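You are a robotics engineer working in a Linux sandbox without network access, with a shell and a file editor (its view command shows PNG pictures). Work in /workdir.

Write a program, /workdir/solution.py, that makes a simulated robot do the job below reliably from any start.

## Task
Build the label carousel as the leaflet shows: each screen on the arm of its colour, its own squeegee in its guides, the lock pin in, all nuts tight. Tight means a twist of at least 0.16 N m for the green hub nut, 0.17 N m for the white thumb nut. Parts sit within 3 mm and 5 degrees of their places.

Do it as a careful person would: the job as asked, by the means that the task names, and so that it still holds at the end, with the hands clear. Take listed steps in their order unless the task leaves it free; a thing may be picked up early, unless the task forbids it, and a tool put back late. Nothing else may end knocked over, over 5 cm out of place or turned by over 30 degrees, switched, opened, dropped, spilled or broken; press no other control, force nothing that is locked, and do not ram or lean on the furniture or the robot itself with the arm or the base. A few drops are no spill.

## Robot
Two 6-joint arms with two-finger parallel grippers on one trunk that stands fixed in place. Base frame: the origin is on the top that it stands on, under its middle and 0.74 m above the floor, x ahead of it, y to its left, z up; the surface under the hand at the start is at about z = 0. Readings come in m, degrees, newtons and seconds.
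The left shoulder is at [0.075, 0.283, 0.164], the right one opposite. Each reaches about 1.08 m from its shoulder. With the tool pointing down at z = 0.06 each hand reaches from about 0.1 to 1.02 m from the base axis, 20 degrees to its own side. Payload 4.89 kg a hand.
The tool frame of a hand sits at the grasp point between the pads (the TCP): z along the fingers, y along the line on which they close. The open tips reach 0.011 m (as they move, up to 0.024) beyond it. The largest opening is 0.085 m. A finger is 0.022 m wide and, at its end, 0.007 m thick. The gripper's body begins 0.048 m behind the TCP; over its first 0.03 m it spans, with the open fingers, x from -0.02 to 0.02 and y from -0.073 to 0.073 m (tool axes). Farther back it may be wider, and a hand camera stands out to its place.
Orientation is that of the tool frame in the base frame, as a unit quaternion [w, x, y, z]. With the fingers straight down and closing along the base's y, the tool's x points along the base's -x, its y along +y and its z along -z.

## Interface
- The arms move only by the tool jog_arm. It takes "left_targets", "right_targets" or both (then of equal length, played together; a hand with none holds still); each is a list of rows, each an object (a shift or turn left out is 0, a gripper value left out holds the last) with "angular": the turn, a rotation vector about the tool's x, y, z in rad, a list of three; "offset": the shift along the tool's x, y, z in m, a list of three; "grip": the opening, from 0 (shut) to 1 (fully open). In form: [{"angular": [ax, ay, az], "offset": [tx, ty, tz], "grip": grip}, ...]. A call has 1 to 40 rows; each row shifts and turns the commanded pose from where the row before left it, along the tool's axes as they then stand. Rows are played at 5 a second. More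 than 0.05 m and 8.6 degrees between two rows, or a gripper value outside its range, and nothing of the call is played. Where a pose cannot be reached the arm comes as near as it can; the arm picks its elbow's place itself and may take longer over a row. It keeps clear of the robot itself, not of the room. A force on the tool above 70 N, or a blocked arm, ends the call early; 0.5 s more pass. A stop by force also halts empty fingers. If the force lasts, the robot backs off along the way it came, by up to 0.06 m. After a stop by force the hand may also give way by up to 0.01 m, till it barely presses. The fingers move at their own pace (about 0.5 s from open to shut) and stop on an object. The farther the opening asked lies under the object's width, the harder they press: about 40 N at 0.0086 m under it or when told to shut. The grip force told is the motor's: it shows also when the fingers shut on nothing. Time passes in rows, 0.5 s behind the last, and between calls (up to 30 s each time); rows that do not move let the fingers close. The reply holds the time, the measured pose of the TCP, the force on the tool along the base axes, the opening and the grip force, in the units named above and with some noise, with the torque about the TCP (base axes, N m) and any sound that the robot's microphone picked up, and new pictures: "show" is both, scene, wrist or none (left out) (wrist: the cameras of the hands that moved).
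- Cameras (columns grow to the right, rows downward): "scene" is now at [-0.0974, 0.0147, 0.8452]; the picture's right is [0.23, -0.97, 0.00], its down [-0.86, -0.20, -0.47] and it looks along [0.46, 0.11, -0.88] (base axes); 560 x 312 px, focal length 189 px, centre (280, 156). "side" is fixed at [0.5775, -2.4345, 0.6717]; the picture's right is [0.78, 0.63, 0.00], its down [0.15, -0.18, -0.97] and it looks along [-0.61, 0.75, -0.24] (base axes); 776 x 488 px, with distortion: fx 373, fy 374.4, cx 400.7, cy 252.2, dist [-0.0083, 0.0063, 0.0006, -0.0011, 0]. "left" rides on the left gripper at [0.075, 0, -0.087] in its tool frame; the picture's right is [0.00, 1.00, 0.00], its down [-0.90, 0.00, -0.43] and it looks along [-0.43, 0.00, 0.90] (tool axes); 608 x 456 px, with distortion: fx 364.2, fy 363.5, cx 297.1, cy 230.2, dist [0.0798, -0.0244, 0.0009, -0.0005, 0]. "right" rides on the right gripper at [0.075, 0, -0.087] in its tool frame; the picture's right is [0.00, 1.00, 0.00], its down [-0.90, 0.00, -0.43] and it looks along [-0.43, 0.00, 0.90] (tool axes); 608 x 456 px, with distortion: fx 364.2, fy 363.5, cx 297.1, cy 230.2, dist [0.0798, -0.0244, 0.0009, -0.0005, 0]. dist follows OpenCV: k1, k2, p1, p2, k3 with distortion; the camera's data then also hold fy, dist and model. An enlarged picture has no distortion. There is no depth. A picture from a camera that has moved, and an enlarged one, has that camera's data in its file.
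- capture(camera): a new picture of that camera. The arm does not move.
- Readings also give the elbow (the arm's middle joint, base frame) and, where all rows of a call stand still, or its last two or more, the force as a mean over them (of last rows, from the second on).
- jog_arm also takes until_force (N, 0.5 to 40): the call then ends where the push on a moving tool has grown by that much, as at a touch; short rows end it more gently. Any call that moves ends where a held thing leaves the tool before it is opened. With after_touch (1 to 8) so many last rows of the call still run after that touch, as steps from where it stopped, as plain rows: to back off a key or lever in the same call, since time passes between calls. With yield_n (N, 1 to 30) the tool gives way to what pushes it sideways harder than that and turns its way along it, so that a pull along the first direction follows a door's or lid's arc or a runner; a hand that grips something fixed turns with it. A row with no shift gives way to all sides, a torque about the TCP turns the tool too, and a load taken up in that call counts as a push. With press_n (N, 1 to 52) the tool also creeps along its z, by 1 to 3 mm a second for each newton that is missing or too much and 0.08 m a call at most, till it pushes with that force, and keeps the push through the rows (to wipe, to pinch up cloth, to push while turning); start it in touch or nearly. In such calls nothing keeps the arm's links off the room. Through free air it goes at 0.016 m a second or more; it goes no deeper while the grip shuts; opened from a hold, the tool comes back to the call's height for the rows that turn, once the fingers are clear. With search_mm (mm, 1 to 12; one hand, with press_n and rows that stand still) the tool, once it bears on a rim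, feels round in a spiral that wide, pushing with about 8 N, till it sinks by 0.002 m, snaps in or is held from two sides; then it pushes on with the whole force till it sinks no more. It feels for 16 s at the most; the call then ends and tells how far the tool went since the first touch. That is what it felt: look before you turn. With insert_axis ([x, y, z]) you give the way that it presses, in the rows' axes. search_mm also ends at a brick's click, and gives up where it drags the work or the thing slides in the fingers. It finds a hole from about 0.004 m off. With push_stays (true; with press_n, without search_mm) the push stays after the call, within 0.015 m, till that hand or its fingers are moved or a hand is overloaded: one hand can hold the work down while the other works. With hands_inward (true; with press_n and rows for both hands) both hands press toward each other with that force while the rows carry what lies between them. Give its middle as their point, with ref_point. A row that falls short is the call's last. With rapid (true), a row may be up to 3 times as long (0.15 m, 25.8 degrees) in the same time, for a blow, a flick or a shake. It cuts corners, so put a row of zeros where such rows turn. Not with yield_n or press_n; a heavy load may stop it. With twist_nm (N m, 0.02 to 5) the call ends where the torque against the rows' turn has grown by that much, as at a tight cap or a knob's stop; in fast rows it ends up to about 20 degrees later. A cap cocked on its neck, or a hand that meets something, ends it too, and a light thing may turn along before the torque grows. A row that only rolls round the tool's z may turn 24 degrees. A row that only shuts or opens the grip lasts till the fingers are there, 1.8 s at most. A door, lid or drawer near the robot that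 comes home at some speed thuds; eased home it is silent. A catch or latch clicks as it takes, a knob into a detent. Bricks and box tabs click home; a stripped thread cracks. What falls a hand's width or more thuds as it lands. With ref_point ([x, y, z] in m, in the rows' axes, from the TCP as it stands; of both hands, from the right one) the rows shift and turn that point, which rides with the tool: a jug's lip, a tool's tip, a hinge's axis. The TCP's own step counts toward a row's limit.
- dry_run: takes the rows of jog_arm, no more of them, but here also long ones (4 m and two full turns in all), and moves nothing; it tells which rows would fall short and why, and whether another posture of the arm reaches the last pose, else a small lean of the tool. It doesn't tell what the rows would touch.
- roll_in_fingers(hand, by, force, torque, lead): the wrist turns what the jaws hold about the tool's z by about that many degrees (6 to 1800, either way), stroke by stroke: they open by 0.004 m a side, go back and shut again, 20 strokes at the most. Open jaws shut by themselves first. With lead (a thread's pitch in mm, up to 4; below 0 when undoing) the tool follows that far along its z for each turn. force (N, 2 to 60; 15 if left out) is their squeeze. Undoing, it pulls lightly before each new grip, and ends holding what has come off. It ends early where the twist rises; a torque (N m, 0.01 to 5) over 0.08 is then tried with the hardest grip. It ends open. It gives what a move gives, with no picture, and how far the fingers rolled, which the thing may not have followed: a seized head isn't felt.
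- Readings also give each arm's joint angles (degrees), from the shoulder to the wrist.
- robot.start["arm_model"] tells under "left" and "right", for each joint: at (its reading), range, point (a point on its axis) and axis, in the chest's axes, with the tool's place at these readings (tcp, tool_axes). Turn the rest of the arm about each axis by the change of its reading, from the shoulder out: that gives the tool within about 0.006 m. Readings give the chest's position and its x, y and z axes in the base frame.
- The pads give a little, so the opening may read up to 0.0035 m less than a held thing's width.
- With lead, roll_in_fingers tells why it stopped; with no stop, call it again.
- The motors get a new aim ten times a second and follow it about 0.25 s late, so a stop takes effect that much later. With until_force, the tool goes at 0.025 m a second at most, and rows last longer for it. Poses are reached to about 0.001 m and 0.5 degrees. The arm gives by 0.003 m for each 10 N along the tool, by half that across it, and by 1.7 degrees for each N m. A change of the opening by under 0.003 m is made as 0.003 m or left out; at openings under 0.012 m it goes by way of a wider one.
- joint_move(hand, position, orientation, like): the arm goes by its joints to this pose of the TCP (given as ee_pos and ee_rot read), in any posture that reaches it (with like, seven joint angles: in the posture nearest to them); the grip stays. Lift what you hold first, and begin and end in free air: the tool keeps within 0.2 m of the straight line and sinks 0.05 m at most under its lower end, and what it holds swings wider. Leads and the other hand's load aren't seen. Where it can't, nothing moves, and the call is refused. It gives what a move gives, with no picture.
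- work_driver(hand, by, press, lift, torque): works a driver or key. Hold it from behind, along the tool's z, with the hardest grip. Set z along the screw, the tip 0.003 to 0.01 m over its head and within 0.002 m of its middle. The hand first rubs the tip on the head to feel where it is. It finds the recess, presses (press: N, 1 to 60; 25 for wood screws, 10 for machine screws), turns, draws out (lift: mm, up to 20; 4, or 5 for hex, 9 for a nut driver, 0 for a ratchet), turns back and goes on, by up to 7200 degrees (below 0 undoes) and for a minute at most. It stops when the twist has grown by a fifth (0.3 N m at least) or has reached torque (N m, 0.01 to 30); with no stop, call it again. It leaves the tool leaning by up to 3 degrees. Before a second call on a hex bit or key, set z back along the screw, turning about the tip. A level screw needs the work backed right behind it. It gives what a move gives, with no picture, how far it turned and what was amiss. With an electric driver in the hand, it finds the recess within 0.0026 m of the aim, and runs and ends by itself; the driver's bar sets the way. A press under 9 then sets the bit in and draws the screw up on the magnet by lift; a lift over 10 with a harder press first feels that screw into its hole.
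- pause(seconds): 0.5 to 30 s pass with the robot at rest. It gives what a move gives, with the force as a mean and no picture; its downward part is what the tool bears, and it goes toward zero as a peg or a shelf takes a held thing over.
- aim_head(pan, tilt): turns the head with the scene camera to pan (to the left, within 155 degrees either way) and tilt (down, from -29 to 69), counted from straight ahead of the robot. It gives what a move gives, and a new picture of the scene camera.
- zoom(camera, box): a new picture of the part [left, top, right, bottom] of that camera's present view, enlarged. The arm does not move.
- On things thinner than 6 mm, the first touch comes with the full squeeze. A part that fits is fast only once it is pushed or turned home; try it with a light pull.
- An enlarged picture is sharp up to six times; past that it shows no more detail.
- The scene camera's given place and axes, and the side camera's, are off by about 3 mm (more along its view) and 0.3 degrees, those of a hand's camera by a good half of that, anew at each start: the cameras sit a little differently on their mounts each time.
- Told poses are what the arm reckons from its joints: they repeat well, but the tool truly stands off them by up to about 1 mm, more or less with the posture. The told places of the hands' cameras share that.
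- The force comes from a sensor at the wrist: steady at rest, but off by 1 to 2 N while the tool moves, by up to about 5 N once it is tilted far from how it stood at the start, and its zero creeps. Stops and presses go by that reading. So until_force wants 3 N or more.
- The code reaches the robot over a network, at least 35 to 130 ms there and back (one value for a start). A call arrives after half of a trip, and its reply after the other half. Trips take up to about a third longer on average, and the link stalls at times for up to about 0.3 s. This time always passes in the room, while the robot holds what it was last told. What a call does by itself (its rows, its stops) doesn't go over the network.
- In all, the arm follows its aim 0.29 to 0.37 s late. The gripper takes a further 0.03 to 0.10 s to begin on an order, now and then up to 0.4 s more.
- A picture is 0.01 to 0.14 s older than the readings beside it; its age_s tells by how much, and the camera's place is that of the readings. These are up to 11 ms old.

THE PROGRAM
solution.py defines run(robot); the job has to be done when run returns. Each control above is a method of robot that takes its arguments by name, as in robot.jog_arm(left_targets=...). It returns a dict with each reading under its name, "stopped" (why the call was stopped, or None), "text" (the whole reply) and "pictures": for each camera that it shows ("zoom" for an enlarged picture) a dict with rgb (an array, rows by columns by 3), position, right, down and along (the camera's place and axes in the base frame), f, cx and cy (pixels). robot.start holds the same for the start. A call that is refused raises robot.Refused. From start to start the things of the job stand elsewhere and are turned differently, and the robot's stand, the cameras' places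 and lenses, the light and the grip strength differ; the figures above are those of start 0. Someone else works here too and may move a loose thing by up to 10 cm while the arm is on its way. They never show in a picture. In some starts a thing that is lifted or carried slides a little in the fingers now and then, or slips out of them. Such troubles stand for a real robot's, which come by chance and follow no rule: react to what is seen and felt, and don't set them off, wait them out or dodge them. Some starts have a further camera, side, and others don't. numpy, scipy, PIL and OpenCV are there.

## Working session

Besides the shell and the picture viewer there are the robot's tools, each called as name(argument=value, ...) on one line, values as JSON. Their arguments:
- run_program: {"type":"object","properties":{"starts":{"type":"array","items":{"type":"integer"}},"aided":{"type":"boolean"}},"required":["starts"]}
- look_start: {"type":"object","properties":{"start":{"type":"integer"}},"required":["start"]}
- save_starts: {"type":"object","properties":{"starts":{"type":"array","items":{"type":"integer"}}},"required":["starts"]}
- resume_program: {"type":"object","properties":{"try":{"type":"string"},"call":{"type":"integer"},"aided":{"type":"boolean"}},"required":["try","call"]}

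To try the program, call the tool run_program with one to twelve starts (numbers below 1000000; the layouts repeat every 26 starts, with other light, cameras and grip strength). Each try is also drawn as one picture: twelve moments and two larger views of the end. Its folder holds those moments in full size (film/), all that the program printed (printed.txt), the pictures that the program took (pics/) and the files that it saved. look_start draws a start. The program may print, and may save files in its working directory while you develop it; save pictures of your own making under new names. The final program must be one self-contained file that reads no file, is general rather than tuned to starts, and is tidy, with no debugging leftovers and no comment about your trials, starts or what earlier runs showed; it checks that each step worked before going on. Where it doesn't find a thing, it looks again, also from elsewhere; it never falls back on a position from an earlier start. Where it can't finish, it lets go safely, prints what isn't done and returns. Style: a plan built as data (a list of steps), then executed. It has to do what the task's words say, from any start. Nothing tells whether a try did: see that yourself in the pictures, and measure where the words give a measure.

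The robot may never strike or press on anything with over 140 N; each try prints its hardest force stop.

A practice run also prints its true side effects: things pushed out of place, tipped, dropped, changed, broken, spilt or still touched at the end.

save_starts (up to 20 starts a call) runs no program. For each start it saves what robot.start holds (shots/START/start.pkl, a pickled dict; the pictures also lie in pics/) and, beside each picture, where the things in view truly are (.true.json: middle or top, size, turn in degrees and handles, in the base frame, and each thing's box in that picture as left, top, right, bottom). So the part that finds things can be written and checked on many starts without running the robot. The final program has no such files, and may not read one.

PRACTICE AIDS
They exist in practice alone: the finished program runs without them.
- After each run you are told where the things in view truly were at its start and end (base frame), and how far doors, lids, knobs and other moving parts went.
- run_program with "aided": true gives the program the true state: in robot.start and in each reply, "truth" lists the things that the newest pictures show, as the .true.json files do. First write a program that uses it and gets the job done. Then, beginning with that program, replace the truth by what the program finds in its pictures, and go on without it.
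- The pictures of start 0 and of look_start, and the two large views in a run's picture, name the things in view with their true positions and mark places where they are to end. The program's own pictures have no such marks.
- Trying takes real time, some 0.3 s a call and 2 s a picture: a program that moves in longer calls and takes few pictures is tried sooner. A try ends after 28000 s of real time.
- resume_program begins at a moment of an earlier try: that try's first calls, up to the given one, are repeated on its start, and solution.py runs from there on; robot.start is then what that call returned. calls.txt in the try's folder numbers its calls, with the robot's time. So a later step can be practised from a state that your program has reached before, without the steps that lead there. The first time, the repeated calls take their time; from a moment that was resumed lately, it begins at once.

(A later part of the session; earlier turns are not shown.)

```bash
cd /workdir && cat src/50_scene.py
```

```text
# ---------------------------------------------------------------- the work place: moving in it, searching it

BERTH = 10 * MM
LEDGES = (0.0, 30 * MM, 65 * MM)  # the heights about which a fallen part is searched for
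TUMBLED = np.array([10 * MM, 10 * MM, 10 * MM, 5 * DEG, 5 * DEG, 15 * DEG])  # how far such a part's pose may be off
LEANING = np.array([10 * MM, 10 * MM, MM, 0.2 * DEG, 0.2 * DEG, 1.5 * DEG])  # how far the leaflet's page may be off


@dataclass(eq=False)
class Part:
    name: str
    pose: np.ndarray
    step: tuple = None  # the step that has put it on the carousel

    @property
    def shape(self):
        return KINDS[self.name].shape

    @property
    def rest(self):
        return max(KINDS[self.name].rests, key=lambda rest: rest.pose[2, :3] @ self.pose[2, :3])

    @property
    def racked(self):
        return self.rest is KINDS[self.name].rests[0] and self.name in SQUEEGEES

    @property
    def perched(self):
        """Whether the part seems to lie or lean on something."""
        return np.abs(apply(self.pose - self.rest.pose, self.shape.corners)[:, 2]).max() > 2.5 * MM

    @property
    def middle(self):
        return apply(self.pose, self.shape.middle)

    @property
    def outline(self):
        return apply(self.pose, self.shape.surround)

    @property
    def skin(self):
        return apply(self.pose, self.shape.skin(5 * MM))


def aimed(point, distance, heading, lean):
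    """The tool's pose in which its camera looks at a point."""
    tool = flat(0, 0, heading) @ POINTING_DOWN @ turn("y", lean)
    return shift(*point - apply(tool @ CAMERA, distance * UP)) @ tool


def around(point, radius):
    """The corners of a flat box round a point."""
    return point + radius * np.array(list(itertools.product((-1, 1), (-1, 1), (-0.3, 0.3))))


def distances(things, points):
    """How far each point is from the nearest of some (shape, pose) things."""
    return np.min([shape.distance(apply(inverse(pose), points)) for shape, pose in things], axis=0)


def ranked(entries):
    """The things of (merit, thing) entries, the best first."""
    return [thing for _, thing in sorted(entries, key=lambda entry: -entry[0])]


def overlap(one, another):
    """Whether two parts would be in each other."""
    return any((distances([(a.shape, a.pose)], apply(b.pose, b.shape.centres)) < 2 * MM).any()
               for a, b in ((one, another), (another, one)))


def rivals(view, one, another):
    """Whether two parts of one colour and about one size would show in the same place of a picture."""
    sights = unit(np.array([one.middle, another.middle]) - view.eye) * norm(one.middle - view.eye)
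    return (one.shape.solids[0].colour == another.shape.solids[0].colour
            and 0.7 < one.shape.radius / another.shape.radius < 1.4
            and norm(sights[0] - sights[1]) < 0.7 * one.shape.radius)


def wrong_way_up(view, pose, others):
    """Whether a screen's mesh belies its pose: only the upper side shows a stencil."""
    points = apply(pose, STENCIL)
    points = points[view.sees(points, others)]
    if abs(pose[2, 2]) < 0.7 or len(points) < 0.6 * len(STENCIL):
        return False
    tones = view.sample(view.tone, view.project(points[None])[0])[0]
    return (np.percentile(norm(tones - np.median(tones, 0)), 92) > 0.17) != (pose[2, 2] > 0)


def convincing(view, shape, found, others=(), expected=False):
    """Whether a fit shows that the thing is really there; where it is expected, more of it may be hidden."""
    if shape in SCREENS:
        tongueless = not expected and agreement([view], TONGUE, found.pose, others).score < 0.42
        if tongueless or wrong_way_up(view, found.pose, others):
            return False
    error = colour_error(view, shape, found.pose, others, 0.0 if expected else np.inf)
    if shape.in_profile(apply(inverse(found.pose), view.eye)):  # faint, and much like any straight edges
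        return expected and found.score > 0.45 and found.share > 0.35 and error < 1.1
    score = 0.55 if shape is BASE.shape else 0.68  # the base's grey edges are faint
    share = 0.45 if shape.radius < 0.06 else 0.3  # chance agrees sooner with a small outline
    return found.score > score and found.count > 25 and (expected or found.share > share) and error < 1.7


def page_contrast(view, pose):
    """How much lighter the picture is inside the page's near side than outside it."""
    inside, outside = (apply(pose, [[(x, PAGE.low[1] + y, 0) for x in np.arange(0.01, 0.12, 0.005) for y in offsets]])
                       for offsets in ((0.005, 0.01, 0.015), (-0.005, -0.015, -0.025)))
    return np.subtract(*(np.median(view.sample(view.tone, view.project(strip)[0])) for strip in (inside, outside)))


class Scene:
    """What is known of the work place, and the two arms in it."""

    def __init__(self, robot, wanted):
        self.arms = [Arm(robot, "right"), Arm(robot, "left")]
        self.wanted, self.parts, self.room = wanted, [], None
        self.leaflets = [LEAFLET_STAND @ shift(-0.01, y) for y in (-0.08, 0.08)]  # until it has been seen
        self.adrift = False  # whether the carousel has been lost sight of
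        self.last_seen = None  # where the part that went missing last was
        self.fallen = set()  # the names of parts that may lie anyhow
        self.unseen = Counter()  # the parts that the last search did not turn up
        self.mirages = []  # where the present search has followed a hunch
        self.failures, self.random = 0, np.random.default_rng(0)

    def whims(self, count):
        """Random costs that grow as tries at a step keep failing, so that other ways get their turn."""
        return self.random.random(count) * 0.3 * np.clip(self.failures - 1, 0, 4)

    # ---- getting about

    @property
    def clutter(self):
        """The height to keep above, which is more while it is not known where the base's spindle is."""
        return CLUTTER, shift(z=0.085 if self.adrift or "base" in self.missing() else 0.0)

    def surroundings(self):
        """The large things, whose places are known only roughly."""
        large = [(shape, np.eye(4)) for shape in ROBOT_FRAME]
        if self.room is not None:
            large += [(WALLS, self.room)] + [(LEAFLET, self.room @ at) for at in (*self.leaflets, OTHER_LEAFLET)]
        return large

    def fixtures(self):
        return [] if self.room is None else [(shape, self.room) for shape in FIXTURES]

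    def things(self, *without):
        """The fixtures and the parts that are in no hand."""
        without += tuple(arm.load for arm in self.arms)
        return self.fixtures() + [(part.shape, part.pose) for part in self.parts if part not in without]

    def other(self, arm):
        return self.arms[1 - self.arms.index(arm)]

    def space(self, arm, obstacles, opening=None):
        """The arm's space as things stand or, given an opening, with an empty hand and the other arm parked."""
        other = self.other(arm)
        links, tools = other.chain.forward(other.joints if opening is None else PARKING[other.side])
        ends = np.concatenate([links[0], apply(tools[0], [[[0, 0, -0.13], [0, 0, -0.04]]])])
        hand = hand_balls(arm.opening if opening is None else opening)
        if arm.load and opening is None:
            hand = np.vstack([hand, load_balls(arm.load.shape, arm.load_pose)])
        return Space(arm.chain, hand, self.surroundings() + obstacles, (ends, np.r_[LINK_RADII, 0.11]))

    @staticmethod
    def parked(arm):
        return np.abs(arm.joints - PARKING[arm.side]).max() < 5 * DEG

    def park(self, arm):
        if not self.parked(arm):
            self._travel(arm, arm.chain.forward(PARKING[arm.side])[1][0])

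    def use(self, arm):
        """Get the other arm out of this one's way."""
        if self.room is not None:
            self.park(self.other(arm))

    def travel(self, arm, goal):
        self.use(arm)
        self._travel(arm, goal)

    def spread(self, arm, opening):
        """Open or shut an empty hand, after getting it to where there is room for that."""
        self.use(arm)
        if opening > arm.opening + 3 * MM:
            near = self.space(arm, self.things() + [(TABLE, np.eye(4))])
            far = self.space(arm, self.things() + [self.clutter], opening)
            for pose in self._clear_of(arm.pose, near, far):
                arm.glide(pose)
                break
            else:
                self.park(arm)
        arm.grip(opening)

    def _travel(self, arm, goal):
        """Rise clear of things, cross to above the goal and come down to it; in tight places, creep and feel."""
        near, far = (self.space(arm, self.things() + [floor]) for floor in ((TABLE, np.eye(4)), self.clutter))
        for _ in range(6):
            poses, options = self._open_way(arm, goal, near, far), {}
            if not poses:
                poses, options = self._narrow_way(arm, goal, near), {"until_force": 15}
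            if not poses:
                break
            if arm.accepts(poses):
                return arm.reach(poses, **options)
        raise Trouble(f"the {arm.side} arm finds no free way")

    def _open_way(self, arm, goal, near, far):
        ends = zip(self._clear_of(arm.pose, near, far), self._clear_of(goal, near, far))
        for risen, above in itertools.islice(ends, 1):
            postures = Roadmap(far, BERTH).path(*arm.chain.solve([risen, above]))
            if postures:
                return line(arm.pose, risen) + [risen] + arm.sweep(postures) + line(above, goal, STRIDE / 2)
        return []

    @staticmethod
    def _narrow_way(arm, goal, near):
        ends = arm.chain.solve([arm.pose, goal])
        here, there = near.clearance(ends)
        postures = there > -MM and Roadmap(near, 0.0, min(here, there, 3 * MM) - MM).path(*ends)
        return arm.sweep(postures) if postures else []

    @staticmethod
    def _clear_of(pose, near, far):
        """Poses, straight from the given one and the nearest first, that keep a berth from everything."""
        ways = [UP, -pose[:3, 2]] + [unit(np.array([x, y, z])) for z in (2, 0.5, -0.5)
                                     for x, y in itertools.product((-1, 0, 1), repeat=2) if x or y]
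        least = max(-PLENTY, min(0.0, near.clearance(near.chain.solve(pose))[0]) - 0.5 * MM)
        for distance in np.arange(0, 0.2, 0.012):
            ends = np.array([shift(*distance * way) @ pose for way in ways])
            ends = ends[far.clearance(far.chain.solve(ends), BERTH) > 0]
            yield from ends[near.clear_lines(pose, ends, int(distance / (8 * MM)) + 1, least)]

    # ---- getting to know the room and the cameras

    def find_room(self):
        """Find the squeegee rack, which tells where the bench's walls and fixtures are."""
        arm = self.arms[0]
        for x, y, heading in ((0.45, 0.0, 0), (0.45, 0.1, -70), (0.4, -0.1, 70), (0.35, 0.05, 0), (0.5, -0.1, 0)):
            self.travel(arm, flat(x, y, heading * DEG, 0.42) @ POINTING_DOWN @ turn("y", 15 * DEG))
            view = arm.look()
            for frame in candidates(view, RACK.shape, RACK.rests[0], np.array([0.2, -0.4]), np.array([0.8, 0.5]), 8):
                found = fit([view], RACK.shape, frame)
                if found.score > 0.6 and colour_error(view, RACK.shape, found.pose) < 1.3:
                    self.room = flat(*found.pose[:2, 3], yaw_of(found.pose))
                    return
        raise Trouble("the squeegee rack is not to be seen")

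    def calibrate(self, arm):
        """Measure how the camera sits on the hand, by turning the hand over the rack."""
        space, views = self.space(arm, self.things(), FULL_OPENING), []
        self.use(arm)
        for y, z, heading in ((0, 0.26, -90), (0, 0.17, 0), (0.06, 0.26, 0), (0, 0.26, 90), (0, 0.17, 180),
                              (0, 0.17, -90), (0, 0.17, 90)):
            pose = self.room @ flat(0, y, heading * DEG, z) @ POINTING_DOWN
            if len(views) < 5 and space.clearance(arm.chain.solve(pose), BERTH)[0] > 0:
                self.travel(arm, pose)
                views.append(arm.look(apply(self.room, RACK.shape.corners)))
        mount, found = calibrate(views, RACK.shape, self.room)
        if len(views) < 3 or found.score < 0.72:
            raise Trouble(f"the {arm.side} camera cannot be checked on the rack")
        arm.mount = mount
        if not self.parts:
            self.room = flat(*found.pose[:2, 3], yaw_of(found.pose))
            self.parts = [Part(f"{solid.colour} squeegee", self.room @ shift(solid.centre[0], 0, 6 * MM))
                          for solid in RACK.shape.solids]

    def overlook(self, poses, points=None):
        """Views from those of the poses that an arm can get to."""
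        for pose in poses:
            for arm in sorted(self.arms, key=self.parked)[:1 if any(arm.load for arm in self.arms) else 2]:
                if self.space(arm, self.things() + [self.clutter]).clearance(arm.chain.solve(pose), BERTH)[0] > 0:
                    self.travel(arm, pose)
                    yield arm.look(points)
                    break

    def find_leaflet(self):
        """The leaflet stands loose: measure where, by the near corner of its pale page."""
        stands = [self.room @ LEAFLET_STAND @ shift(y=y) for y in np.arange(-0.1, 0.101, 0.0125)]
        for view in self.overlook(self.room @ flat(-0.03, y, heading * DEG, 0.42) @ POINTING_DOWN @ turn("y", 15 * DEG)
                                  for y, heading in ((0.07, 0), (0.0, 0), (0.14, 0), (0.07, 60), (0.07, -60))):
            fits = [fit([view], PAGE, stand @ PAGE_SLOPE, 12 * MM, LEANING, stand) for stand in stands]
            found = max(fits, key=lambda found: found.count * page_contrast(view, found.pose))
            if found.score > 0.6 and found.count > 80 and page_contrast(view, found.pose) > 0.05:
                self.leaflets = [inverse(self.room) @ found.pose @ inverse(PAGE_SLOPE)]
                return

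    # ---- finding the parts

    def missing(self):
        return self.wanted - Counter(part.name for part in self.parts)

    def forget(self, part, why):
        """Give up what was known of a part, so that it is searched for again."""
        self.parts.remove(part)
        self.last_seen = part.middle * [1, 1, 0]
        raise Trouble(f"the {part.name} {why}")

    def lose(self, part, why):
        """The same for a part that seems to have fallen."""
        self.fallen.add(part.name)
        self.forget(part, why)

    def bench(self, spacing, area=BENCH):
        """Points all over the bench where a part could lie."""
        x, y = (np.arange(low + spacing / 2, high, spacing) for low, high in area)
        points = apply(self.room, list(itertools.product(x, y, [8 * MM])))
        return points[distances(self.surroundings(), points) > 0]

    def lookouts(self, cells, distance):
        """Poses from which a camera overlooks the bench, each with its arm and the cells that it sees."""
        poses = np.array([aimed(point, distance, heading * DEG, lean * DEG) for point in self.bench(0.14)
                          for heading in range(-135, 181, 45) for lean in (24, 4)])
        screens = self.surroundings() + [(part.shape, part.pose) for part in self.parts if part.step]
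        for arm in self.arms:
            space = self.space(arm, self.things() + [self.clutter], FULL_OPENING)
            postures = arm.chain.solve(poses)
            free = space.clearance(postures, BERTH) > 15 * MM
            for links, pose in zip(arm.chain.forward(postures[free])[0], poses[free]):
                camera = pose @ CAMERA
                local = apply(inverse(camera), cells)
                across, down = np.abs(local[:, 0]) / local[:, 2], local[:, 1] / local[:, 2]
                seen = (across < 0.68) & (down > -0.5) & ((down < 0.06) | ((across < 0.2) & (down < 0.45)))
                for shape, at in screens:
                    seen[seen] = ~shape.hides(apply(inverse(at), camera[:3, 3]), apply(inverse(at), cells[seen]))
                sights = cells[seen] + np.linspace(0.2, 0.8, 6)[:, None, None] * (camera[:3, 3] - cells[seen])
                gaps = segment_distances(sights, np.concatenate([links[:WRIST], space.other_arm[0]])[None])
                seen[seen] = gaps.min((0, 1)) > 0.075
                yield arm, pose, seen

    def at_hand(self, step):
        return [part for part in self.parts if part.name == step.part and (not part.step or part.step is step)]

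    def survey(self, distance, names):
        """Look over the bench from a distance, until the named parts are found or all of it has been seen."""
        if not self.missing().keys() & names:
            return
        cells = self.bench(0.03)
        interest = np.ones(len(cells))
        if self.last_seen is not None:
            interest = 0.02 + np.exp(-(norm(cells - self.last_seen) / 0.12) ** 2)
        arms, poses, seen = zip(*self.lookouts(cells, distance))
        busy = np.array([not self.parked(arm) for arm in arms])
        while self.missing().keys() & names and (np.array(seen) @ interest).any():
            best = int(np.argmax(np.array(seen) @ interest / (2 - busy + self.whims(len(seen)))))
            arm, busy = arms[best], np.array([arm is arms[best] for arm in arms])
            interest[seen[best]] = 0
            try:
                self.travel(arm, poses[best])
            except Trouble:
                continue
            if arm.opening < FULL_OPENING - 5 * MM:
                arm.grip(FULL_OPENING)
            self.inspect(arm, arm.look(), apply(self.room, [[*corner, 0] for corner in zip(*BENCH)])[:, :2])

    def search(self, step):
        """Look for the missing parts, from other places each time round; the step needs its own."""
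        if not self.at_hand(step) or self.missing() - self.unseen:
            self.mirages = []
            for name in SQUEEGEES & self.missing().keys():
                self.look_round(Part(name, shift(*self.last_seen)))
            for distance in (0.44, 0.3, 0.37):
                self.survey(distance, self.wanted)
            self.unseen = self.missing()
        if not self.at_hand(step):  # it may have fallen over, or have been taken for another of the small parts
            self.fallen.add(step.part)
            self.parts = [part for part in self.parts if part.step or part.shape.radius > 0.03]
            raise Trouble(f"the {step.part} is not to be seen")

    def borne(self, part, others):
        """Whether a part could stay where it is: on the bench, or lying or leaning on one of the others."""
        return not part.perched or (part.skin[:, 2].min() > -2 * MM and distances(others, part.skin).min() < 5 * MM)

    def locate(self, view, part, others, fitter=best_fit):
        """Fit a loose part as lying plainly on the bench or, if it has fallen and that shows better, anyhow."""
        found = fitter([view], part.shape, part.pose, others=others)
        if part.name in self.fallen:
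            freer = fitter([view], part.shape, found.pose, spread=TUMBLED, others=others)
            if freer.score > found.score + (-0.02 if part.perched else 0.05):
                return freer if self.borne(Part(part.name, freer.pose), self.things(part)) else found
        return found

    def landing(self, view, part):
        """Where a part first meets something when it sinks along the line of sight."""
        sight = (view.eye - part.middle) / (view.eye - part.middle)[2]
        shifts = np.outer(np.arange(90, -1, -1) * MM - (part.pose - part.rest.pose)[2, 3], sight)
        gaps = distances(self.things(), apply(part.pose, part.shape.skin(10 * MM)) + shifts[:-1, None]).min(1)
        return Part(part.name, shift(*shifts[np.append(gaps < 0.5 * MM, True).argmax()]) @ part.pose)

    def sightings(self, view, name, area):
        """Where the outline and colour of a part show in a picture.  One that has fallen may lie on other things."""
        shape, _, rests = KINDS[name]
        for rest, ledge in itertools.product(rests, LEDGES) if name in self.fallen else [(rests[0], 0.0)]:
            for pose in candidates(view, shape, on_ledge(rest, ledge), *area, 14):
                if colour_error(view, shape, pose) < 2.2:
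                    if not ledge:
                        yield Part(name, pose)
                    landed = name in self.fallen and self.landing(view, Part(name, pose))
                    if landed and landed.perched and abs(landed.pose - pose)[2, 3] < 25 * MM:
                        yield landed

    def guesses(self, view, name, area):
        """Where a part may lie by the look of a picture: each guess with its merit."""
        for guess in self.sightings(view, name, area):
            heart = apply(guess.pose, [guess.shape.middle, guess.shape.solids[0].centre]) + 4 * MM * UP
            if distances(self.surroundings() + self.fixtures(), heart).min() > -6 * MM:
                found = self.locate(view, guess, (), fit)
                guess.pose, error = found.pose, colour_error(view, guess.shape, found.pose)
                if found.score > 0.45 and found.share > 0.25 and error < 1.8:
                    yield found.score - 0.2 * error - 0.1 * guess.perched, guess

    def clashes(self, view, guess):
        return [part for part in self.parts if overlap(guess, part) or rivals(view, guess, part)]

    def admits(self, view, guess):
        """Whether a guess is of a missing part, and clashes at most with much smaller loose ones."""
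        return guess.name in self.missing() and all(
            not part.step and part.shape.radius < 0.7 * guess.shape.radius for part in self.clashes(view, guess))

    def prove(self, view, group):
        """Take in the best of some rival guesses that a close view bears out.  Else tell those that it leaves open."""
        proven, hunches = [], []
        for guess in group:
            if guess.perched and any(merit > 0.78 for merit, _ in proven):
                continue
            others = self.things(*self.clashes(view, guess)) + [(shape, np.eye(4)) for shape in ROBOT_FRAME]
            found = self.locate(view, guess, others)
            guess.pose = found.pose
            if self.borne(guess, others) and self.admits(view, guess):
                doubtful = guess.name in SQUEEGEES
                if not doubtful and convincing(view, guess.shape, found, others):
                    proven.append((found.score - 0.1 * guess.perched, guess))
                elif (doubtful or guess.shape.profile) and convincing(view, guess.shape, found, others, expected=True):
                    hunches.append((found.share - 0.2 * guess.perched, guess))
        if not proven:
            return hunches
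        best = ranked(proven)[0]
        self.parts = [part for part in self.parts if part not in self.clashes(view, best)] + [best]
        return []

    def look_aslant(self, hunch):
        """Look at a face of what seems to be a nut on its rim; its neck may be on either side."""
        self.mirages.append(hunch.middle)
        axis = yaw_of(hunch.pose @ inverse(hunch.rest.pose))
        slants = (aimed(hunch.middle, distance, axis + (heading + side) * DEG, lean * DEG)
                  for distance, lean, headings in ((0.25, -15, (0, 25, -25)), (0.35, -15, (0, 25, -25)),
                                                   (0.35, -30, (35, -35, 48, -48)))
                  for heading in headings for side in (0, 180))
        for view in itertools.islice(self.overlook(slants, around(hunch.middle, 0.035)), 1):
            self.prove(view, [hunch, Part(hunch.name, hunch.pose @ shift(z=20 * MM) @ turn("x", np.pi))])

    def look_round(self, hunch):
        """Look from several sides at where a squeegee seems to have fallen: it may lean anyhow."""
        self.mirages.append(hunch.middle)
        self.fallen.add(hunch.name)
        shape, others, first = hunch.shape, self.things(), self.random.uniform(0, 360)
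        sides = (flat(*hunch.middle[:2], (first + heading) * DEG) @ aimed([0.06, 0, 0.04], distance, 0, lean * DEG)
                 for distance, lean in ((0.3, -15), (0.4, 0)) for heading in (0, 90, 180, 270, 45, 135, 225, 315))
        views = list(itertools.islice(self.overlook(sides, around(hunch.middle, 0.1)), 4))
        poses = tumble(views, shape.halves[1], shape.solids[0].colour, hunch.middle, self.random) if views else []
        proven = []
        for pose in poses[:12]:
            found = fit(views, shape, pose @ shift(*-shape.centres[1]), spread=TUMBLED, others=others)
            pose = max((found.pose, found.pose @ shift(*2 * shape.centres[1]) @ turn("x", np.pi)),
                       key=lambda pose: blade_shows(views, shape, pose, others) + 0.1 * pose[2, 2])
            part = max((Part(hunch.name, pose), Part(hunch.name, pose @ turn("z", np.pi))),
                       key=lambda part: part.rest.pose[2, :3] @ part.pose[2, :3])
            self.note("round", found, part, views)
            borne = self.borne(part, [*others, (TABLE, np.eye(4))])
            if found.score > 0.62 and found.share > 0.33 and borne and self.admits(views[0], part):
                proven.append((found.score, part))
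        self.parts += ranked(proven)[:1]

    def inspect(self, arm, view, area):
        """Look for the missing parts in a picture, and enlarge what looks like one to be sure."""
        guesses, hunches = ranked(guess for name in self.missing() for guess in self.guesses(view, name, area)), []
        while guesses := [guess for guess in guesses if self.admits(view, guess)]:
            group = [guess for guess in guesses if rivals(view, guesses[0], guess)][:6]
            guesses = [guess for guess in guesses if guess not in group]
            close, first = arm.look(np.vstack([guess.outline for guess in group])), group[0]
            if first.name in self.fallen and first.shape.profile:  # only now does it show well how a nut lies
                group = ranked(self.guesses(close, first.name, first.middle[:2] + [[-0.02], [0.02]]))[:2] + group[:4]
            hunches += self.prove(close, group)
        fresh = (hunch for hunch in ranked(hunches) if self.admits(view, hunch)
                 and all(norm(hunch.middle - mirage) > 0.8 * hunch.shape.radius for mirage in self.mirages))
        for hunch in itertools.islice(fresh, 2):
            (self.look_round if hunch.name in SQUEEGEES else self.look_aslant)(hunch)
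```

```bash
cd /workdir && cat src/10_shapes.py src/15_kit.py
```

```text
# ---------------------------------------------------------------- shapes

Solid = namedtuple("Solid", "round centre half colour trust")


def box(x0, x1, y0, y1, z0, z1, colour=None, trust=1.0):
    """A box, in mm.  One without height is a mark on a face; trust weighs its edges."""
    low, high = np.array([x0, y0, z0]) * MM, np.array([x1, y1, z1]) * MM
    return Solid(False, (low + high) / 2, np.abs(high - low) / 2, colour, trust)


def disc(x, y, radius, z0, z1, colour=None, trust=1.0):
    """An upright cylinder, in mm.  One without height is a mark or the mouth of a hole."""
    centre = np.array([x, y, (z0 + z1) / 2]) * MM
    return Solid(True, centre, np.array([radius, radius, (z1 - z0) / 2]) * MM, colour, trust)


def quarter_turned(solid, quarters):
    """The solid after so many quarter turns about the z axis."""
    rotation = turn("z", quarters * np.pi / 2)[:3, :3].round()
    return solid._replace(centre=rotation @ solid.centre, half=np.abs(rotation @ solid.half))


def rim(solid, height, spacing):
    """Points, tangents and outward normals round a solid at one height."""
    if solid.round:
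        count = max(20, int(2 * np.pi * solid.half[0] / spacing))
        angle = (np.arange(count) + 0.5) * 2 * np.pi / count
        out = np.c_[np.cos(angle), np.sin(angle), np.zeros(count)]
        points = out * solid.half[0]
    else:
        points, out = [], []
        for i, sign in itertools.product((0, 1), (-1, 1)):
            count = max(2, int(2 * solid.half[1 - i] / spacing))
            side = np.zeros((count, 3))
            side[:, 1 - i] = ((np.arange(count) + 0.5) / count * 2 - 1) * solid.half[1 - i]
            side[:, i] = sign * solid.half[i]
            points.append(side)
            out.append(np.tile(np.eye(3)[i] * sign, (count, 1)))
        points, out = np.vstack(points), np.vstack(out)
    return points + [*solid.centre[:2], height], np.cross(UP, out), out


class Shape:
    """A rigid thing made of solids, in its own frame.  Its profile, if it has one, is how it looks from the side."""

    def __init__(self, solids, spacing=1.5 * MM, profile=None):
        self.solids, self.spacing, self.profile = solids, spacing, profile
        self.bodies = [s for s in solids if s.half[2] > 0]
        self.centres = np.array([s.centre for s in self.bodies])
        self.halves = np.array([s.half for s in self.bodies])
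        self.rounds = np.array([s.round for s in self.bodies])
        self.low = (self.centres - self.halves).min(0)
        self.high = (self.centres + self.halves).max(0)
        self.middle = (self.low + self.high) / 2
        self.radius = float(norm(self.high - self.middle))
        self.corners = np.array(list(itertools.product(*zip(self.low, self.high))))
        self.surround = self.corners + 8 * MM * np.sign(self.corners - self.middle)  # with some room to spare
        self.paint = {}  # for each colour, points that show it
        for number, solid in enumerate(solids):
            if solid.colour:
                earlier = self.paint.get(solid.colour, np.zeros((0, 3)))
                self.paint[solid.colour] = np.vstack([earlier, self._open_face(solid, solids[number + 1:])])

    @staticmethod
    def _open_face(solid, others):
        """Points just under a solid's top, where none of the others stands on it."""
        grid = np.array(list(itertools.product(np.linspace(-0.9, 0.9, 11), np.linspace(-0.9, 0.9, 11), [1])))
        points = solid.centre + solid.half * (grid[norm(grid[:, :2]) < 0.92] if solid.round else grid)
        for other in others:
            if abs(other.centre[2] - other.half[2] - solid.centre[2] - solid.half[2]) < MM:
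                gap = np.abs(points - other.centre)[:, :2] / (other.half[:2] + 0.4 * MM)
                points = points[(norm(gap) if other.round else gap.max(1)) > 1]
        return points - min(solid.half[2], 3 * MM) * UP

    @cache
    def skin(self, spacing):
        """Points along the bodies' rims that lie about so far apart, with the outer corners among them."""
        corners = [s.centre + s.half * list(itertools.product((-1, 1), repeat=3)) for s in self.bodies if not s.round]
        rims = [rim(s, s.centre[2] + sign * s.half[2], spacing / 3)[0] for s in self.bodies for sign in (-1, 1)]
        points, kept = np.vstack(corners + rims), []
        points = points[np.argsort(-norm(points - self.middle))]
        while len(points):
            kept.append(points[0])
            points = points[norm(points - points[0]) > 0.7 * spacing]
        return np.array(kept)

    def distances(self, points):
        """Signed distance of each body (first axis) from each point."""
        column = (-1,) + (1,) * (np.ndim(points) - 1)
        x, y, z = (np.abs(points[..., i] - self.centres[:, i].reshape(column)) for i in range(3))
        x[self.rounds] = np.sqrt(x[self.rounds] ** 2 + y[self.rounds] ** 2)
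        y[self.rounds] = -1.0
        x, y, z = (offset - half.reshape(column) for offset, half in zip((x, y, z), self.halves.T))
        outside = np.sqrt(np.maximum(x, 0) ** 2 + np.maximum(y, 0) ** 2 + np.maximum(z, 0) ** 2)
        return outside + np.minimum(np.maximum(np.maximum(x, y), z), 0)

    def distance(self, points):
        return self.distances(points).min(0)

    def hides(self, eye, points, slack=0.3 * MM):
        """Which points lie behind or inside a body, seen from the eye."""
        start = eye - self.centres
        way = (points - eye)[:, None, :] + 1e-12
        half = self.halves - slack
        a, b = (-half - start) / way, (half - start) / way
        near, far = np.minimum(a, b), np.maximum(a, b)
        speed = (way[..., :2] ** 2).sum(-1)
        closest = -(way[..., :2] * start[:, :2]).sum(-1) / speed
        inside = closest ** 2 - ((start[:, :2] ** 2).sum(-1) - half[:, 0] ** 2) / speed
        chord = np.where(inside > 0, np.sqrt(np.abs(inside)), -1.0)
        enter = np.where(self.rounds, closest - chord, near[..., :2].max(-1))
        leave = np.where(self.rounds, closest + chord, far[..., :2].min(-1))
        enter, leave = np.maximum(enter, near[..., 2]), np.minimum(leave, far[..., 2])
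        return ((enter < leave) & (enter < 1) & (leave > 0)).any(-1)

    def in_profile(self, eye):
        return self.profile is not None and abs(unit(eye - self.middle)[2]) < 0.5

    def edges(self, eye):
        """Rows of point, tangent and trust for the edges seen from the eye."""
        if self.in_profile(eye):
            return self.profile.edges(eye)
        rows, up = [], 1 if unit(eye - self.middle)[2] > -0.7 else -1
        for s in (s for s in self.solids if s.trust):
            bottom, top = s.centre[2] - up * s.half[2], s.centre[2] + up * s.half[2]
            lines = [(*rim(s, top, self.spacing), s.trust)]
            if top != bottom:
                lines.append((*rim(s, bottom, self.spacing), s.trust * 0.3))
                lines += [(*line, s.trust * 0.7) for line in self._uprights(s, eye, bottom, top)]
            for points, tangents, out, trust in lines:
                free = ~self._buried(s, points + 0.3 * MM * (out - up * UP))
                rows.append(np.c_[points, tangents, np.full(len(points), trust)][free])
        rows = np.vstack(rows)
        return rows[~self.hides(eye, rows[:, :3])]

    def _uprights(self, solid, eye, bottom, top):
        """The vertical edges of a box, or the outline of a cylinder's wall."""
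        if solid.round:
            toward = eye[:2] - solid.centre[:2]
            if norm(toward) < 1.5 * solid.half[0]:
                return
            bearing, spread = np.arctan2(*toward[::-1]), np.arccos(solid.half[0] / norm(toward))
            outs = [(np.cos(bearing + s), np.sin(bearing + s), 0) for s in (-spread, spread)]
        else:
            outs = [(x, y, 0) for x in (-1, 1) for y in (-1, 1)]
        count = max(2, int(abs(top - bottom) / self.spacing))
        heights = bottom + (np.arange(count) + 0.5) / count * (top - bottom)
        for out in np.array(outs):
            foot = solid.centre * [1, 1, 0] + out * solid.half
            yield foot + heights[:, None] * UP, np.tile(UP, (count, 1)), out

    def _buried(self, solid, points):
        """Which points lie in another body of the solid's colour, so that no edge shows."""
        alike = np.array([b is not solid and b.colour == solid.colour for b in self.bodies])
        if solid.half[2] == 0 or not alike.any():
            return np.zeros(len(points), bool)
        return self.distances(points)[alike].min(0) < 0


# ---------------------------------------------------------------- the kit

# A place for the pads: its point on the resting part, the lowest the tips may go and the width (in mm),
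# the hand's heading and its leans from the vertical (in degrees), and how much it is disliked.
Grip = namedtuple("Grip", "x y floor width heading leans cost", defaults=(0, (0, 12, 24, 36), 0.0))
SPARE = 1.0  # a grip that is disliked this much serves only to get a part out of an awkward place
# A way to lie on the bench: the part's pose over a level frame, the height at which it is searched for,
# how many turns look the same (0: all), where it can be gripped and, if the part cannot be mounted from
# there, the rest into which it is turned next.
Rest = namedtuple("Rest", "pose level symmetry grips then", defaults=(None,))
Kind = namedtuple("Kind", "shape symmetry rests")  # a part is laid out in its first rest; it may fall into the others


def spare(x, y, floor, width, heading=0):
    return Grip(x, y, floor, width, heading, (0, 15, 30, 43, 55), SPARE)


def upright(solids, level, symmetry, grips, spacing=1.5, profile=None):
    return Kind(Shape(solids, spacing * MM, profile), symmetry, [Rest(np.eye(4), level * MM, symmetry, grips)])


def tipped(angle, height):
    """The pose of a part that is turned about its y axis (degrees), with its origin at a height (mm)."""
    return shift(z=height * MM) @ turn("y", angle * DEG)


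def toppling(kind, pose, level, symmetry, grips):
    """The kind with a further rest, from which it is turned into its last one."""
    return kind._replace(rests=[*kind.rests, Rest(pose, level * MM, symmetry, grips, kind.rests[-1])])


def on_ledge(rest, height):
    return rest._replace(pose=raised(rest.pose, height), level=rest.level + height)


def washer(radius, colour):
    solids = [disc(0, 0, radius, 0, 8, colour), disc(0, 0, 6.4, 8, 8)]
    grips = [Grip(0, 0, 1.5, 2 * radius, 0, (0, 12, 24)), spare(0, 0, 1.5, 2 * radius)]
    return upright(solids, 8, 0, grips, spacing=1)


def knurled_nut(radius, neck, insert, bore, colour):
    solids = [disc(0, 0, neck, 0, 5, colour, 0.3), disc(0, 0, radius - 0.3, 5, 14.1, colour, 0.3),
              disc(0, 0, insert, 15, 15, "brass", 2), disc(0, 0, bore, 15, 15, "dark", 2),
              disc(0, 0, neck, 0, 0, trust=2), disc(0, 0, bore, 0, 0, trust=2)]
    profile = Shape([disc(0, 0, neck, 0, 5), disc(0, 0, neck, 0, 0, trust=0.7),
                     disc(0, 0, radius - 0.3, 5, 14.5), disc(0, 0, radius - 0.3, 5, 5, trust=0.7)], MM)
    width = 2 * radius
    nut = upright(solids, 15, 0, [Grip(0, 0, 4.5, width), spare(0, 0, 2, width)], 1, profile)
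    on_rim = [*(spare(x, 0, radius - 10.5, width) for x in (10, 18)),
              *(spare(7.5, y, radius - 8, 15, 90) for y in (-6, 0, 6))]
    nut = toppling(nut, tipped(90, radius), radius + 4, 1, on_rim)
    return toppling(nut, tipped(180, 15), 13, 0, [spare(x, 0, 1.5, width) for x in (0, 18 - radius)])


def screen(colour):
    """A screen, with its origin where the spindle will be."""
    solids = [box(31, 78, -12, 12, 0, 16, colour), box(78, 87, -42, 42, 0, 16, "wood"),
              box(169, 178, -42, 42, 0, 16, "wood"), box(87, 169, -42, -33, 0, 16, "wood"),
              box(87, 169, 33, 42, 0, 16, "wood"), box(86, 170, -34, 34, 0, 2, trust=0),
              disc(40, 0, 3.35, 16, 16, trust=2), disc(60, 0, 3.35, 16, 16, trust=2)]
    solids += [box(x - 1.5, x + 1.5, side * 22, side * 33, 16, 27, trust=0.3)
               for x in (153.2, 167.8) for side in (-1, 1)]
    grips = [Grip(x, 0, 3, 24, 0, cost=cost) for x, cost in ((63, 0), (55, 0.2), (46, 0.5))]
    grips += [spare(x, 0, 3, 24) for x in (42, 62)] + [spare(116, y, 5, 9) for y in (-37.5, 37.5)]
    grips += [spare(x, y, 5, 9, 90) for x, y in ((82.5, -28), (82.5, 28), (173.5, 0))]
    on_end = toppling(upright(solids, 16, 1, grips, spacing=2), tipped(90, 178), 100, 1, [spare(19, 0, 112, 24)])
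    return toppling(on_end, tipped(185.5, 13), 27, 1, [spare(-x, 0, 4, 24) for x in (45, 63)])


def squeegee(colour):
    """A squeegee stands in its rack; one that has fallen lies on its face, or leans on its head or its end."""
    shape = Shape([box(-2, 2, -25, 25, 30, 44, colour, 0), box(-5, 5, -31.5, 31.5, 8, 54),
                   box(-2, 2, -31.5, 31.5, 0, 8, trust=0)])
    lying = Rest(shift(z=5 * MM) @ turn("y", np.pi / 2), 10 * MM, 1,
                 [Grip(40, 0, 1.5, 63, 0, (45, 54)), *(spare(x, 0, 1.5, 63) for x in (14, 30, 46)),
                  *(spare(27, y, 1.5, 54, 90) for y in (-22, 0, 22))])
    standing = Rest(np.eye(4), 54 * MM, 2, [Grip(0, 0, 33, 63), Grip(0, 0, 38, 10, 90, cost=0.9),
                                            *(spare(0, y, 36, 10, 90) for y in (-28, -16, 16, 28))])
    others = [Rest(pose, level * MM, symmetry, [Grip(-11.5, y, level - 26, width, 0, (55,), SPARE)], lying)
              for pose, level, symmetry, y, width in ((shift(z=54 * MM) @ turn("x", np.pi), 48, 2, 0, 63),
                                                      (shift(z=31.5 * MM) @ turn("x", np.pi / 2), 63, 1, -27, 54))]
    return Kind(shape, 2, [standing, lying, *others])


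COLOURS = ("yellow", "red", "blue", "black")  # the rotor's arms, a quarter turn apart
LOCK = 25.5  # x and y of the lock pin's hole, in the rotor and in the base

BASE = upright(
    [box(-50, 172, -50, 50, 0, 9, "slate", 0.4), box(98, 158, -13, 13, 9, 45.5, "slate", 0.4),
     disc(0, 0, 15, 9, 46, "slate"), disc(0, 0, 6, 46, 79.5), disc(0, 0, 4, 79.5, 93, trust=0.5),
     disc(0, 0, 3, 94.5, 94.5), disc(LOCK, LOCK, 7, 9, 53, "slate"), disc(LOCK, LOCK, 3.4, 53, 53, trust=2),
     disc(108, 0, 3, 45.5, 53), disc(148, 0, 3, 45.5, 53)],
    9, 1, [Grip(110, 0, 20, 26, 0)], spacing=2)
ROTOR = upright(
    [disc(0, 0, 48, 0, 8, "metal", 0.4), disc(0, 0, 12, 8, 20, "metal"), disc(0, 0, 6.25, 20, 20, trust=2),
     disc(LOCK, LOCK, 3.45, 8, 8, "dark", 2)]
    + [quarter_turned(solid, k) for k, colour in enumerate(COLOURS) for solid in (
        box(30, 77, -15, 15, 0, 8, "metal"), box(15, 30, -9, 9, 8, 8, colour), box(66, 75, -13, 13, 8, 8, colour),
        disc(40, 0, 3, 8, 24, trust=0.4), disc(60, 0, 3, 8, 33, trust=0.4))],
    8, 1, [Grip(0, 0, 9.5, 23, 22.5 + 45 * k, (0, 12, 24)) for k in range(4)], spacing=2)
PLATEN = upright([box(-40, 40, -28, 28, 0, 12, "white"), disc(-20, 0, 3.5, 12, 12, trust=2),
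                  disc(20, 0, 3.5, 12, 12, trust=2)],
                 12, 2, [Grip(0, 0, 2, 56), spare(0, 0, 2, 80, 90), *(spare(x, 0, 2, 56) for x in (-26, 0, 26))])
PIN = Kind(
    Shape([disc(0, 0, 5, 4, 9, "orange", 0), disc(0, 0, 7, 0, 16, trust=0.5), disc(0, 0, 7, 0, 0, trust=1.5),
           disc(0, 0, 6, 16, 17, trust=0.5), disc(0, 0, 3, -17, 0, trust=0.6), disc(0, 0, 1.9, -19, -17, trust=0),
           disc(0, 0, 1.9, -19, -19)], MM),
    0, [Rest(shift(z=7 * MM) @ turn("y", -np.pi / 2), 7 * MM, 1,
             [Grip(-12, 0, 1.5, 14, 0, (0, 24, 45, 54)), *(spare(x, 0, 1.5, 14) for x in (-19, -9, 1)),
              *(spare(1, y, 1.5, 36, 90) for y in (-6, 0, 6))])])
PIN = toppling(PIN, tipped(-180, 17), 17, 0, [spare(x, 0, 1.5, 14) for x in (0, -10.5)])
KINDS = {"base": BASE, "rotor": ROTOR, "platen": PLATEN, "lock pin": PIN,
         "bearing ring": washer(16, "brass"), "collar": washer(13, "white"),
         "hub nut": knurled_nut(17, 8, 6.4, 4.25, "green"), "thumb nut": knurled_nut(12, 7, 5.4, 3.25, "white"),
         **{f"{colour} screen": screen(colour) for colour in COLOURS},
         **{f"{colour} squeegee": squeegee(colour) for colour in COLOURS}}

SCREENS = [KINDS[f"{colour} screen"].shape for colour in COLOURS]
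TONGUE = Shape([SCREENS[0].solids[k] for k in (0, 6, 7)], 2 * MM)  # it alone tells one end of a screen from the other
RIM = Shape([disc(0, 0, 11.7, 5, 14.1)], MM)  # what shows of a thumb nut from afar
SQUEEGEES = {f"{colour} squeegee" for colour in COLOURS}
BLADE = np.array(list(itertools.product((-2, 2), range(-28, 29, 4), [3]))) * MM  # on a squeegee's blade
STENCIL = np.array(list(itertools.product(range(100, 149, 3), range(-24, 25, 4), [1]))) * MM  # on a screen's mesh

# The work place, in the frame of the squeegee rack, which is screwed to the bench.
SLOTS = (-51, -17, 17, 51)
RACK = upright([box(x - 5, x + 5, -31.5, 31.5, 28, 60, colour)
                for x, colour in zip(SLOTS, ("red", "black", "yellow", "blue"))], 60, 1, [])
BENCH = (-557 * MM, 290 * MM), (-200 * MM, 600 * MM)  # x and y range in which parts can lie
MAT = (-430 * MM, 90 * MM), (-60 * MM, 540 * MM)  # and in which they may be laid down
TABLE = Shape([box(-1500, 1500, -1500, 1500, -100, 0)])
CLUTTER = Shape([box(-1500, 1500, -1500, 1500, -100, 40)])  # loose parts anywhere stay below this
WALLS = Shape([box(-1500, 500, 617, 900, -100, 1500), box(303, 600, -1500, 900, -100, 1500),
               box(-305, -205, 596, 620, 400, 505)])  # left wall, front wall, light switch
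FIXTURES = [Shape([solid]) for solid in (
    box(-72, 72, -36, 36, 0, 28),  # the rack
    box(-126, -74, 374, 398, 0, 18),  # the pin's stand
    box(-161, -7, -198, -55, 0, 30),  # the neighbouring kit: tubes, starters, feet, box
    box(-220, -166, -600, -192, 0, 60), box(-274, -250, -600, -178, 0, 28), box(-145, 45, -750, -218, 0, 60))]
LEAFLET = Shape([box(0.574 * low, 192, -210, 210, 0, high)  # it slopes back
                 for low, high in itertools.pairwise([*range(0, 106, 13), *range(130, 266, 27)])])
LEAFLET_STAND, OTHER_LEAFLET = flat(94 * MM, 279 * MM), flat(94 * MM, -376 * MM)  # this kit's one stands loose
PAGE, PAGE_SLOPE = Shape([box(0, 300, -210, 210, -1, 0)], 4 * MM), turn("y", -60 * DEG)
```

```bash
cd /workdir && cat src/65_carry.py
```

```text
# ---------------------------------------------------------------- taking parts up and laying them down

# How far a part may be from where it is thought to be, along and about x, y and z.
IN_HAND = np.array([2 * MM, 0.3 * MM, 1 * MM, 0.4 * DEG, 2 * DEG, 1 * DEG])
SLID = np.array([6 * MM, 0.5 * MM, 6 * MM, 1 * DEG, 10 * DEG, 5 * DEG])


class Carrier(Planner):
    """Moves parts about the bench."""

    def outlook(self, arm, pose, part, focus):
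        """A pose near the given one from which the camera sees much of a part, most of all round the focus."""
        back = -unit(pose[:3, 0] * [1, 1, 0])
        poses = [shift(*along * back + across * pose[:3, 1] + up * UP) @ pose for along, across, up in (
            (0, 0, 0), (0.04, 0, 0.01), (0.08, 0, 0.02), (0.12, 0, 0.03), (0.04, 0.07, 0.02), (0.04, -0.07, 0.02),
            (-0.04, 0, 0.03), (0, 0.11, 0.03), (0, -0.11, 0.03))]
        free = self.space(arm, self.things()).clear_lines(pose, poses, 6)
        merits = []
        for other in poses:
            view = arm.foresee(other)
            rows = part.shape.edges(apply(inverse(part.pose), view.eye))
            points = apply(part.pose, rows[:, :3])
            near = rows[:, 6] / (1 + (norm(points - focus) / 0.04) ** 2)
            merits.append(near @ view.sees(points, self.things(part)) / (1 + norm(other[:3, 3] - pose[:3, 3]) / 0.25))
        return poses[int(np.argmax(np.where(free, merits / (1 + self.whims(len(poses))), -1)))]

    def remeasure(self, arm, part):
        """Look closely at a loose part; tell how far it is from where it was thought to be."""
        view, others, before = arm.look(part.outline), self.things(part), part.outline
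        found = self.locate(view, part, others)
        if not convincing(view, part.shape, found, others, expected=True):
            self.forget(part, "is not where it was")
        part.pose = found.pose
        return norm(part.outline - before).max()

    def seize(self, way):
        """Look at a part from close by, come down on it and shut the fingers."""
        arm, part, grasp = way.arm, way.part, way.grasp
        part.pose = way.start
        self.spread(arm, grasp.width + 2 * GAP)
        above = backed(part.pose @ grasp.tool, ABOVE, grasp.slant)
        self.travel(arm, self.outlook(arm, above, part, apply(part.pose @ grasp.tool, 15 * MM * UP)))
        if self.remeasure(arm, part) > 8 * MM:
            raise Trouble(f"the {part.name} has moved")
        tool = part.pose @ grasp.tool
        arm.reach(line(arm.pose, above) + line(above, backed(tool, 30 * MM, grasp.slant)))
        if arm.feel(tool, 5 * MM, 6):
            arm.glide(above)
            self.forget_near(part)
            self.forget(part, "is not free to be taken")
        arm.settle(tool)
        arm.grip(grasp.width - 10 * MM)
        arm.load, arm.load_pose, arm.grasp, arm.offers = part, inverse(arm.pose) @ part.pose, grasp, 0
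        self.check_hold(arm)

    def take(self, way):
        self.seize(way)
        arm, aside = way.arm, sidestep(way.part)
        if aside[:2, 3].any():
            arm.feel(aside @ raised(arm.pose, 2 * MM), 4 * MM, 10)
        arm.glide(backed(arm.pose, ABOVE, way.grasp.slant), 15 * MM)
        self.check_hold(arm)

    def forget_near(self, part):
        """Something is in the way: give up what was known of the part's neighbours on the bench."""
        self.parts = [other for other in self.parts if other is part or other.step or other.racked
                      or norm(other.middle - part.middle) > 0.2]

    def check_hold(self, arm):
        """Make sure that the load is still in the hand."""
        if not arm.holds():
            part, arm.load = arm.load, None
            part.pose = arm.pose @ arm.load_pose
            if arm.opening > arm.grasp.width:
                arm.grip(arm.opening + 2 * GAP)
            self.lose(part, "is not in the fingers")

    def measure_load(self, arm, view):
        """Correct where the load is thought to be in the hand; tell whether the picture shows that."""
        part, pads = arm.load, arm.pose @ shift(z=15 * MM)
        found = fit([view], part.shape, arm.pose @ arm.load_pose, 2.5 * MM, IN_HAND, pads)
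        if found.score < 0.85:
            wider = best_fit([view], part.shape, arm.pose @ arm.load_pose, SLID, pads)
            found = wider if wider.score > found.score + 0.08 else found
        self.note("held", found, arm, view)
        if found.score > 0.5:
            arm.load_pose = inverse(arm.pose) @ found.pose
        view.blockers.append((part.shape, arm.pose @ arm.load_pose))
        return found.score > 0.5

    def let_go(self, arm):
        arm.load.pose = arm.pose @ arm.load_pose
        arm.load = None
        arm.grip(arm.grasp.width + 2 * GAP)
        arm.glide(raised(arm.pose, ABOVE), 20 * MM)

    def lay_down(self, arm, goal):
        """Set the load on the bench."""
        part = arm.load
        self.travel(arm, raised(goal @ inverse(arm.load_pose), 45 * MM))
        self.check_hold(arm)
        self.measure_load(arm, arm.look(apply(arm.pose @ arm.load_pose, part.shape.surround)))
        tool = goal @ inverse(arm.load_pose)
        arm.settle(raised(tool, 30 * MM))
        arm.feel(raised(tool, -3 * MM), 3 * MM, 5)
        self.let_go(arm)
        part.pose = goal
        self.remeasure(arm, part)

    def draw_out(self, part):
        """Set the shut fingers on a part that they cannot get round, and draw it to where they can."""
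        way = next(filter(None, (cheapest(self.drawings(part, distance)) for distance in (0.035, 0.07))), None)
        if way is None:
            self.forget(part, "cannot be reached")
        arm, tool, motion = way.arm, way.start @ way.grasp.tool, way.goal @ inverse(way.start)
        self.note("way", way)
        self.spread(arm, 0)
        self.travel(arm, backed(tool, 40 * MM, True))
        if arm.feel(backed(tool, -16 * MM, True), 4 * MM, 4):
            arm.press(6, arm.rows(line(arm.pose, motion @ arm.pose, 3 * MM)))
            part.pose = motion @ part.pose
        arm.glide(backed(arm.pose, ABOVE, True), 20 * MM)
        self.spread(arm, FULL_OPENING)
        self.remeasure(arm, part)

    def set_aside(self, part, goals, suits, ghosts):
        """Move a part to where it can be taken to its goal and stays clear of the ghosts; turn it over if need be."""
        ways = (self.detour(part, rest, goals, suits, ghosts) for rest in (part.rest.then, part.rest) if rest)
        way = next(filter(None, ways), None)
        if way is None:
            return self.draw_out(part)
        self.note("way", way)
        self.take(way)
        self.lay_down(way.arm, way.goal)

    def place_for(self, arm, poses, obstacles):
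        """The pose, of those given, to which the arm can best bring its load; None if there is none."""
        costs = self.table(arm, [arm.grasp], poses, obstacles)[0]
        return poses[costs.argmin()] if np.isfinite(costs.min()) else None

    def empty_hands(self, ghosts):
        """Lay down whatever is held: on a free spot or, a part that cannot stand there, back where it was."""
        for arm in self.arms:
            if arm.load:
                self.check_hold(arm)
                part, obstacles = arm.load, self.things() + ghosts
                goals = (self.place_for(arm, [same for pose in poses for same in alike(pose, part.rest)], obstacles)
                         for poses in self.spots(part.shape, part.rest, obstacles))
                goal = part.pose if part.racked else next((g for g in goals if g is not None), None)
                if goal is None:
                    raise Trouble(f"there is no place to lay the {part.name} down")
                self.lay_down(arm, goal)
```

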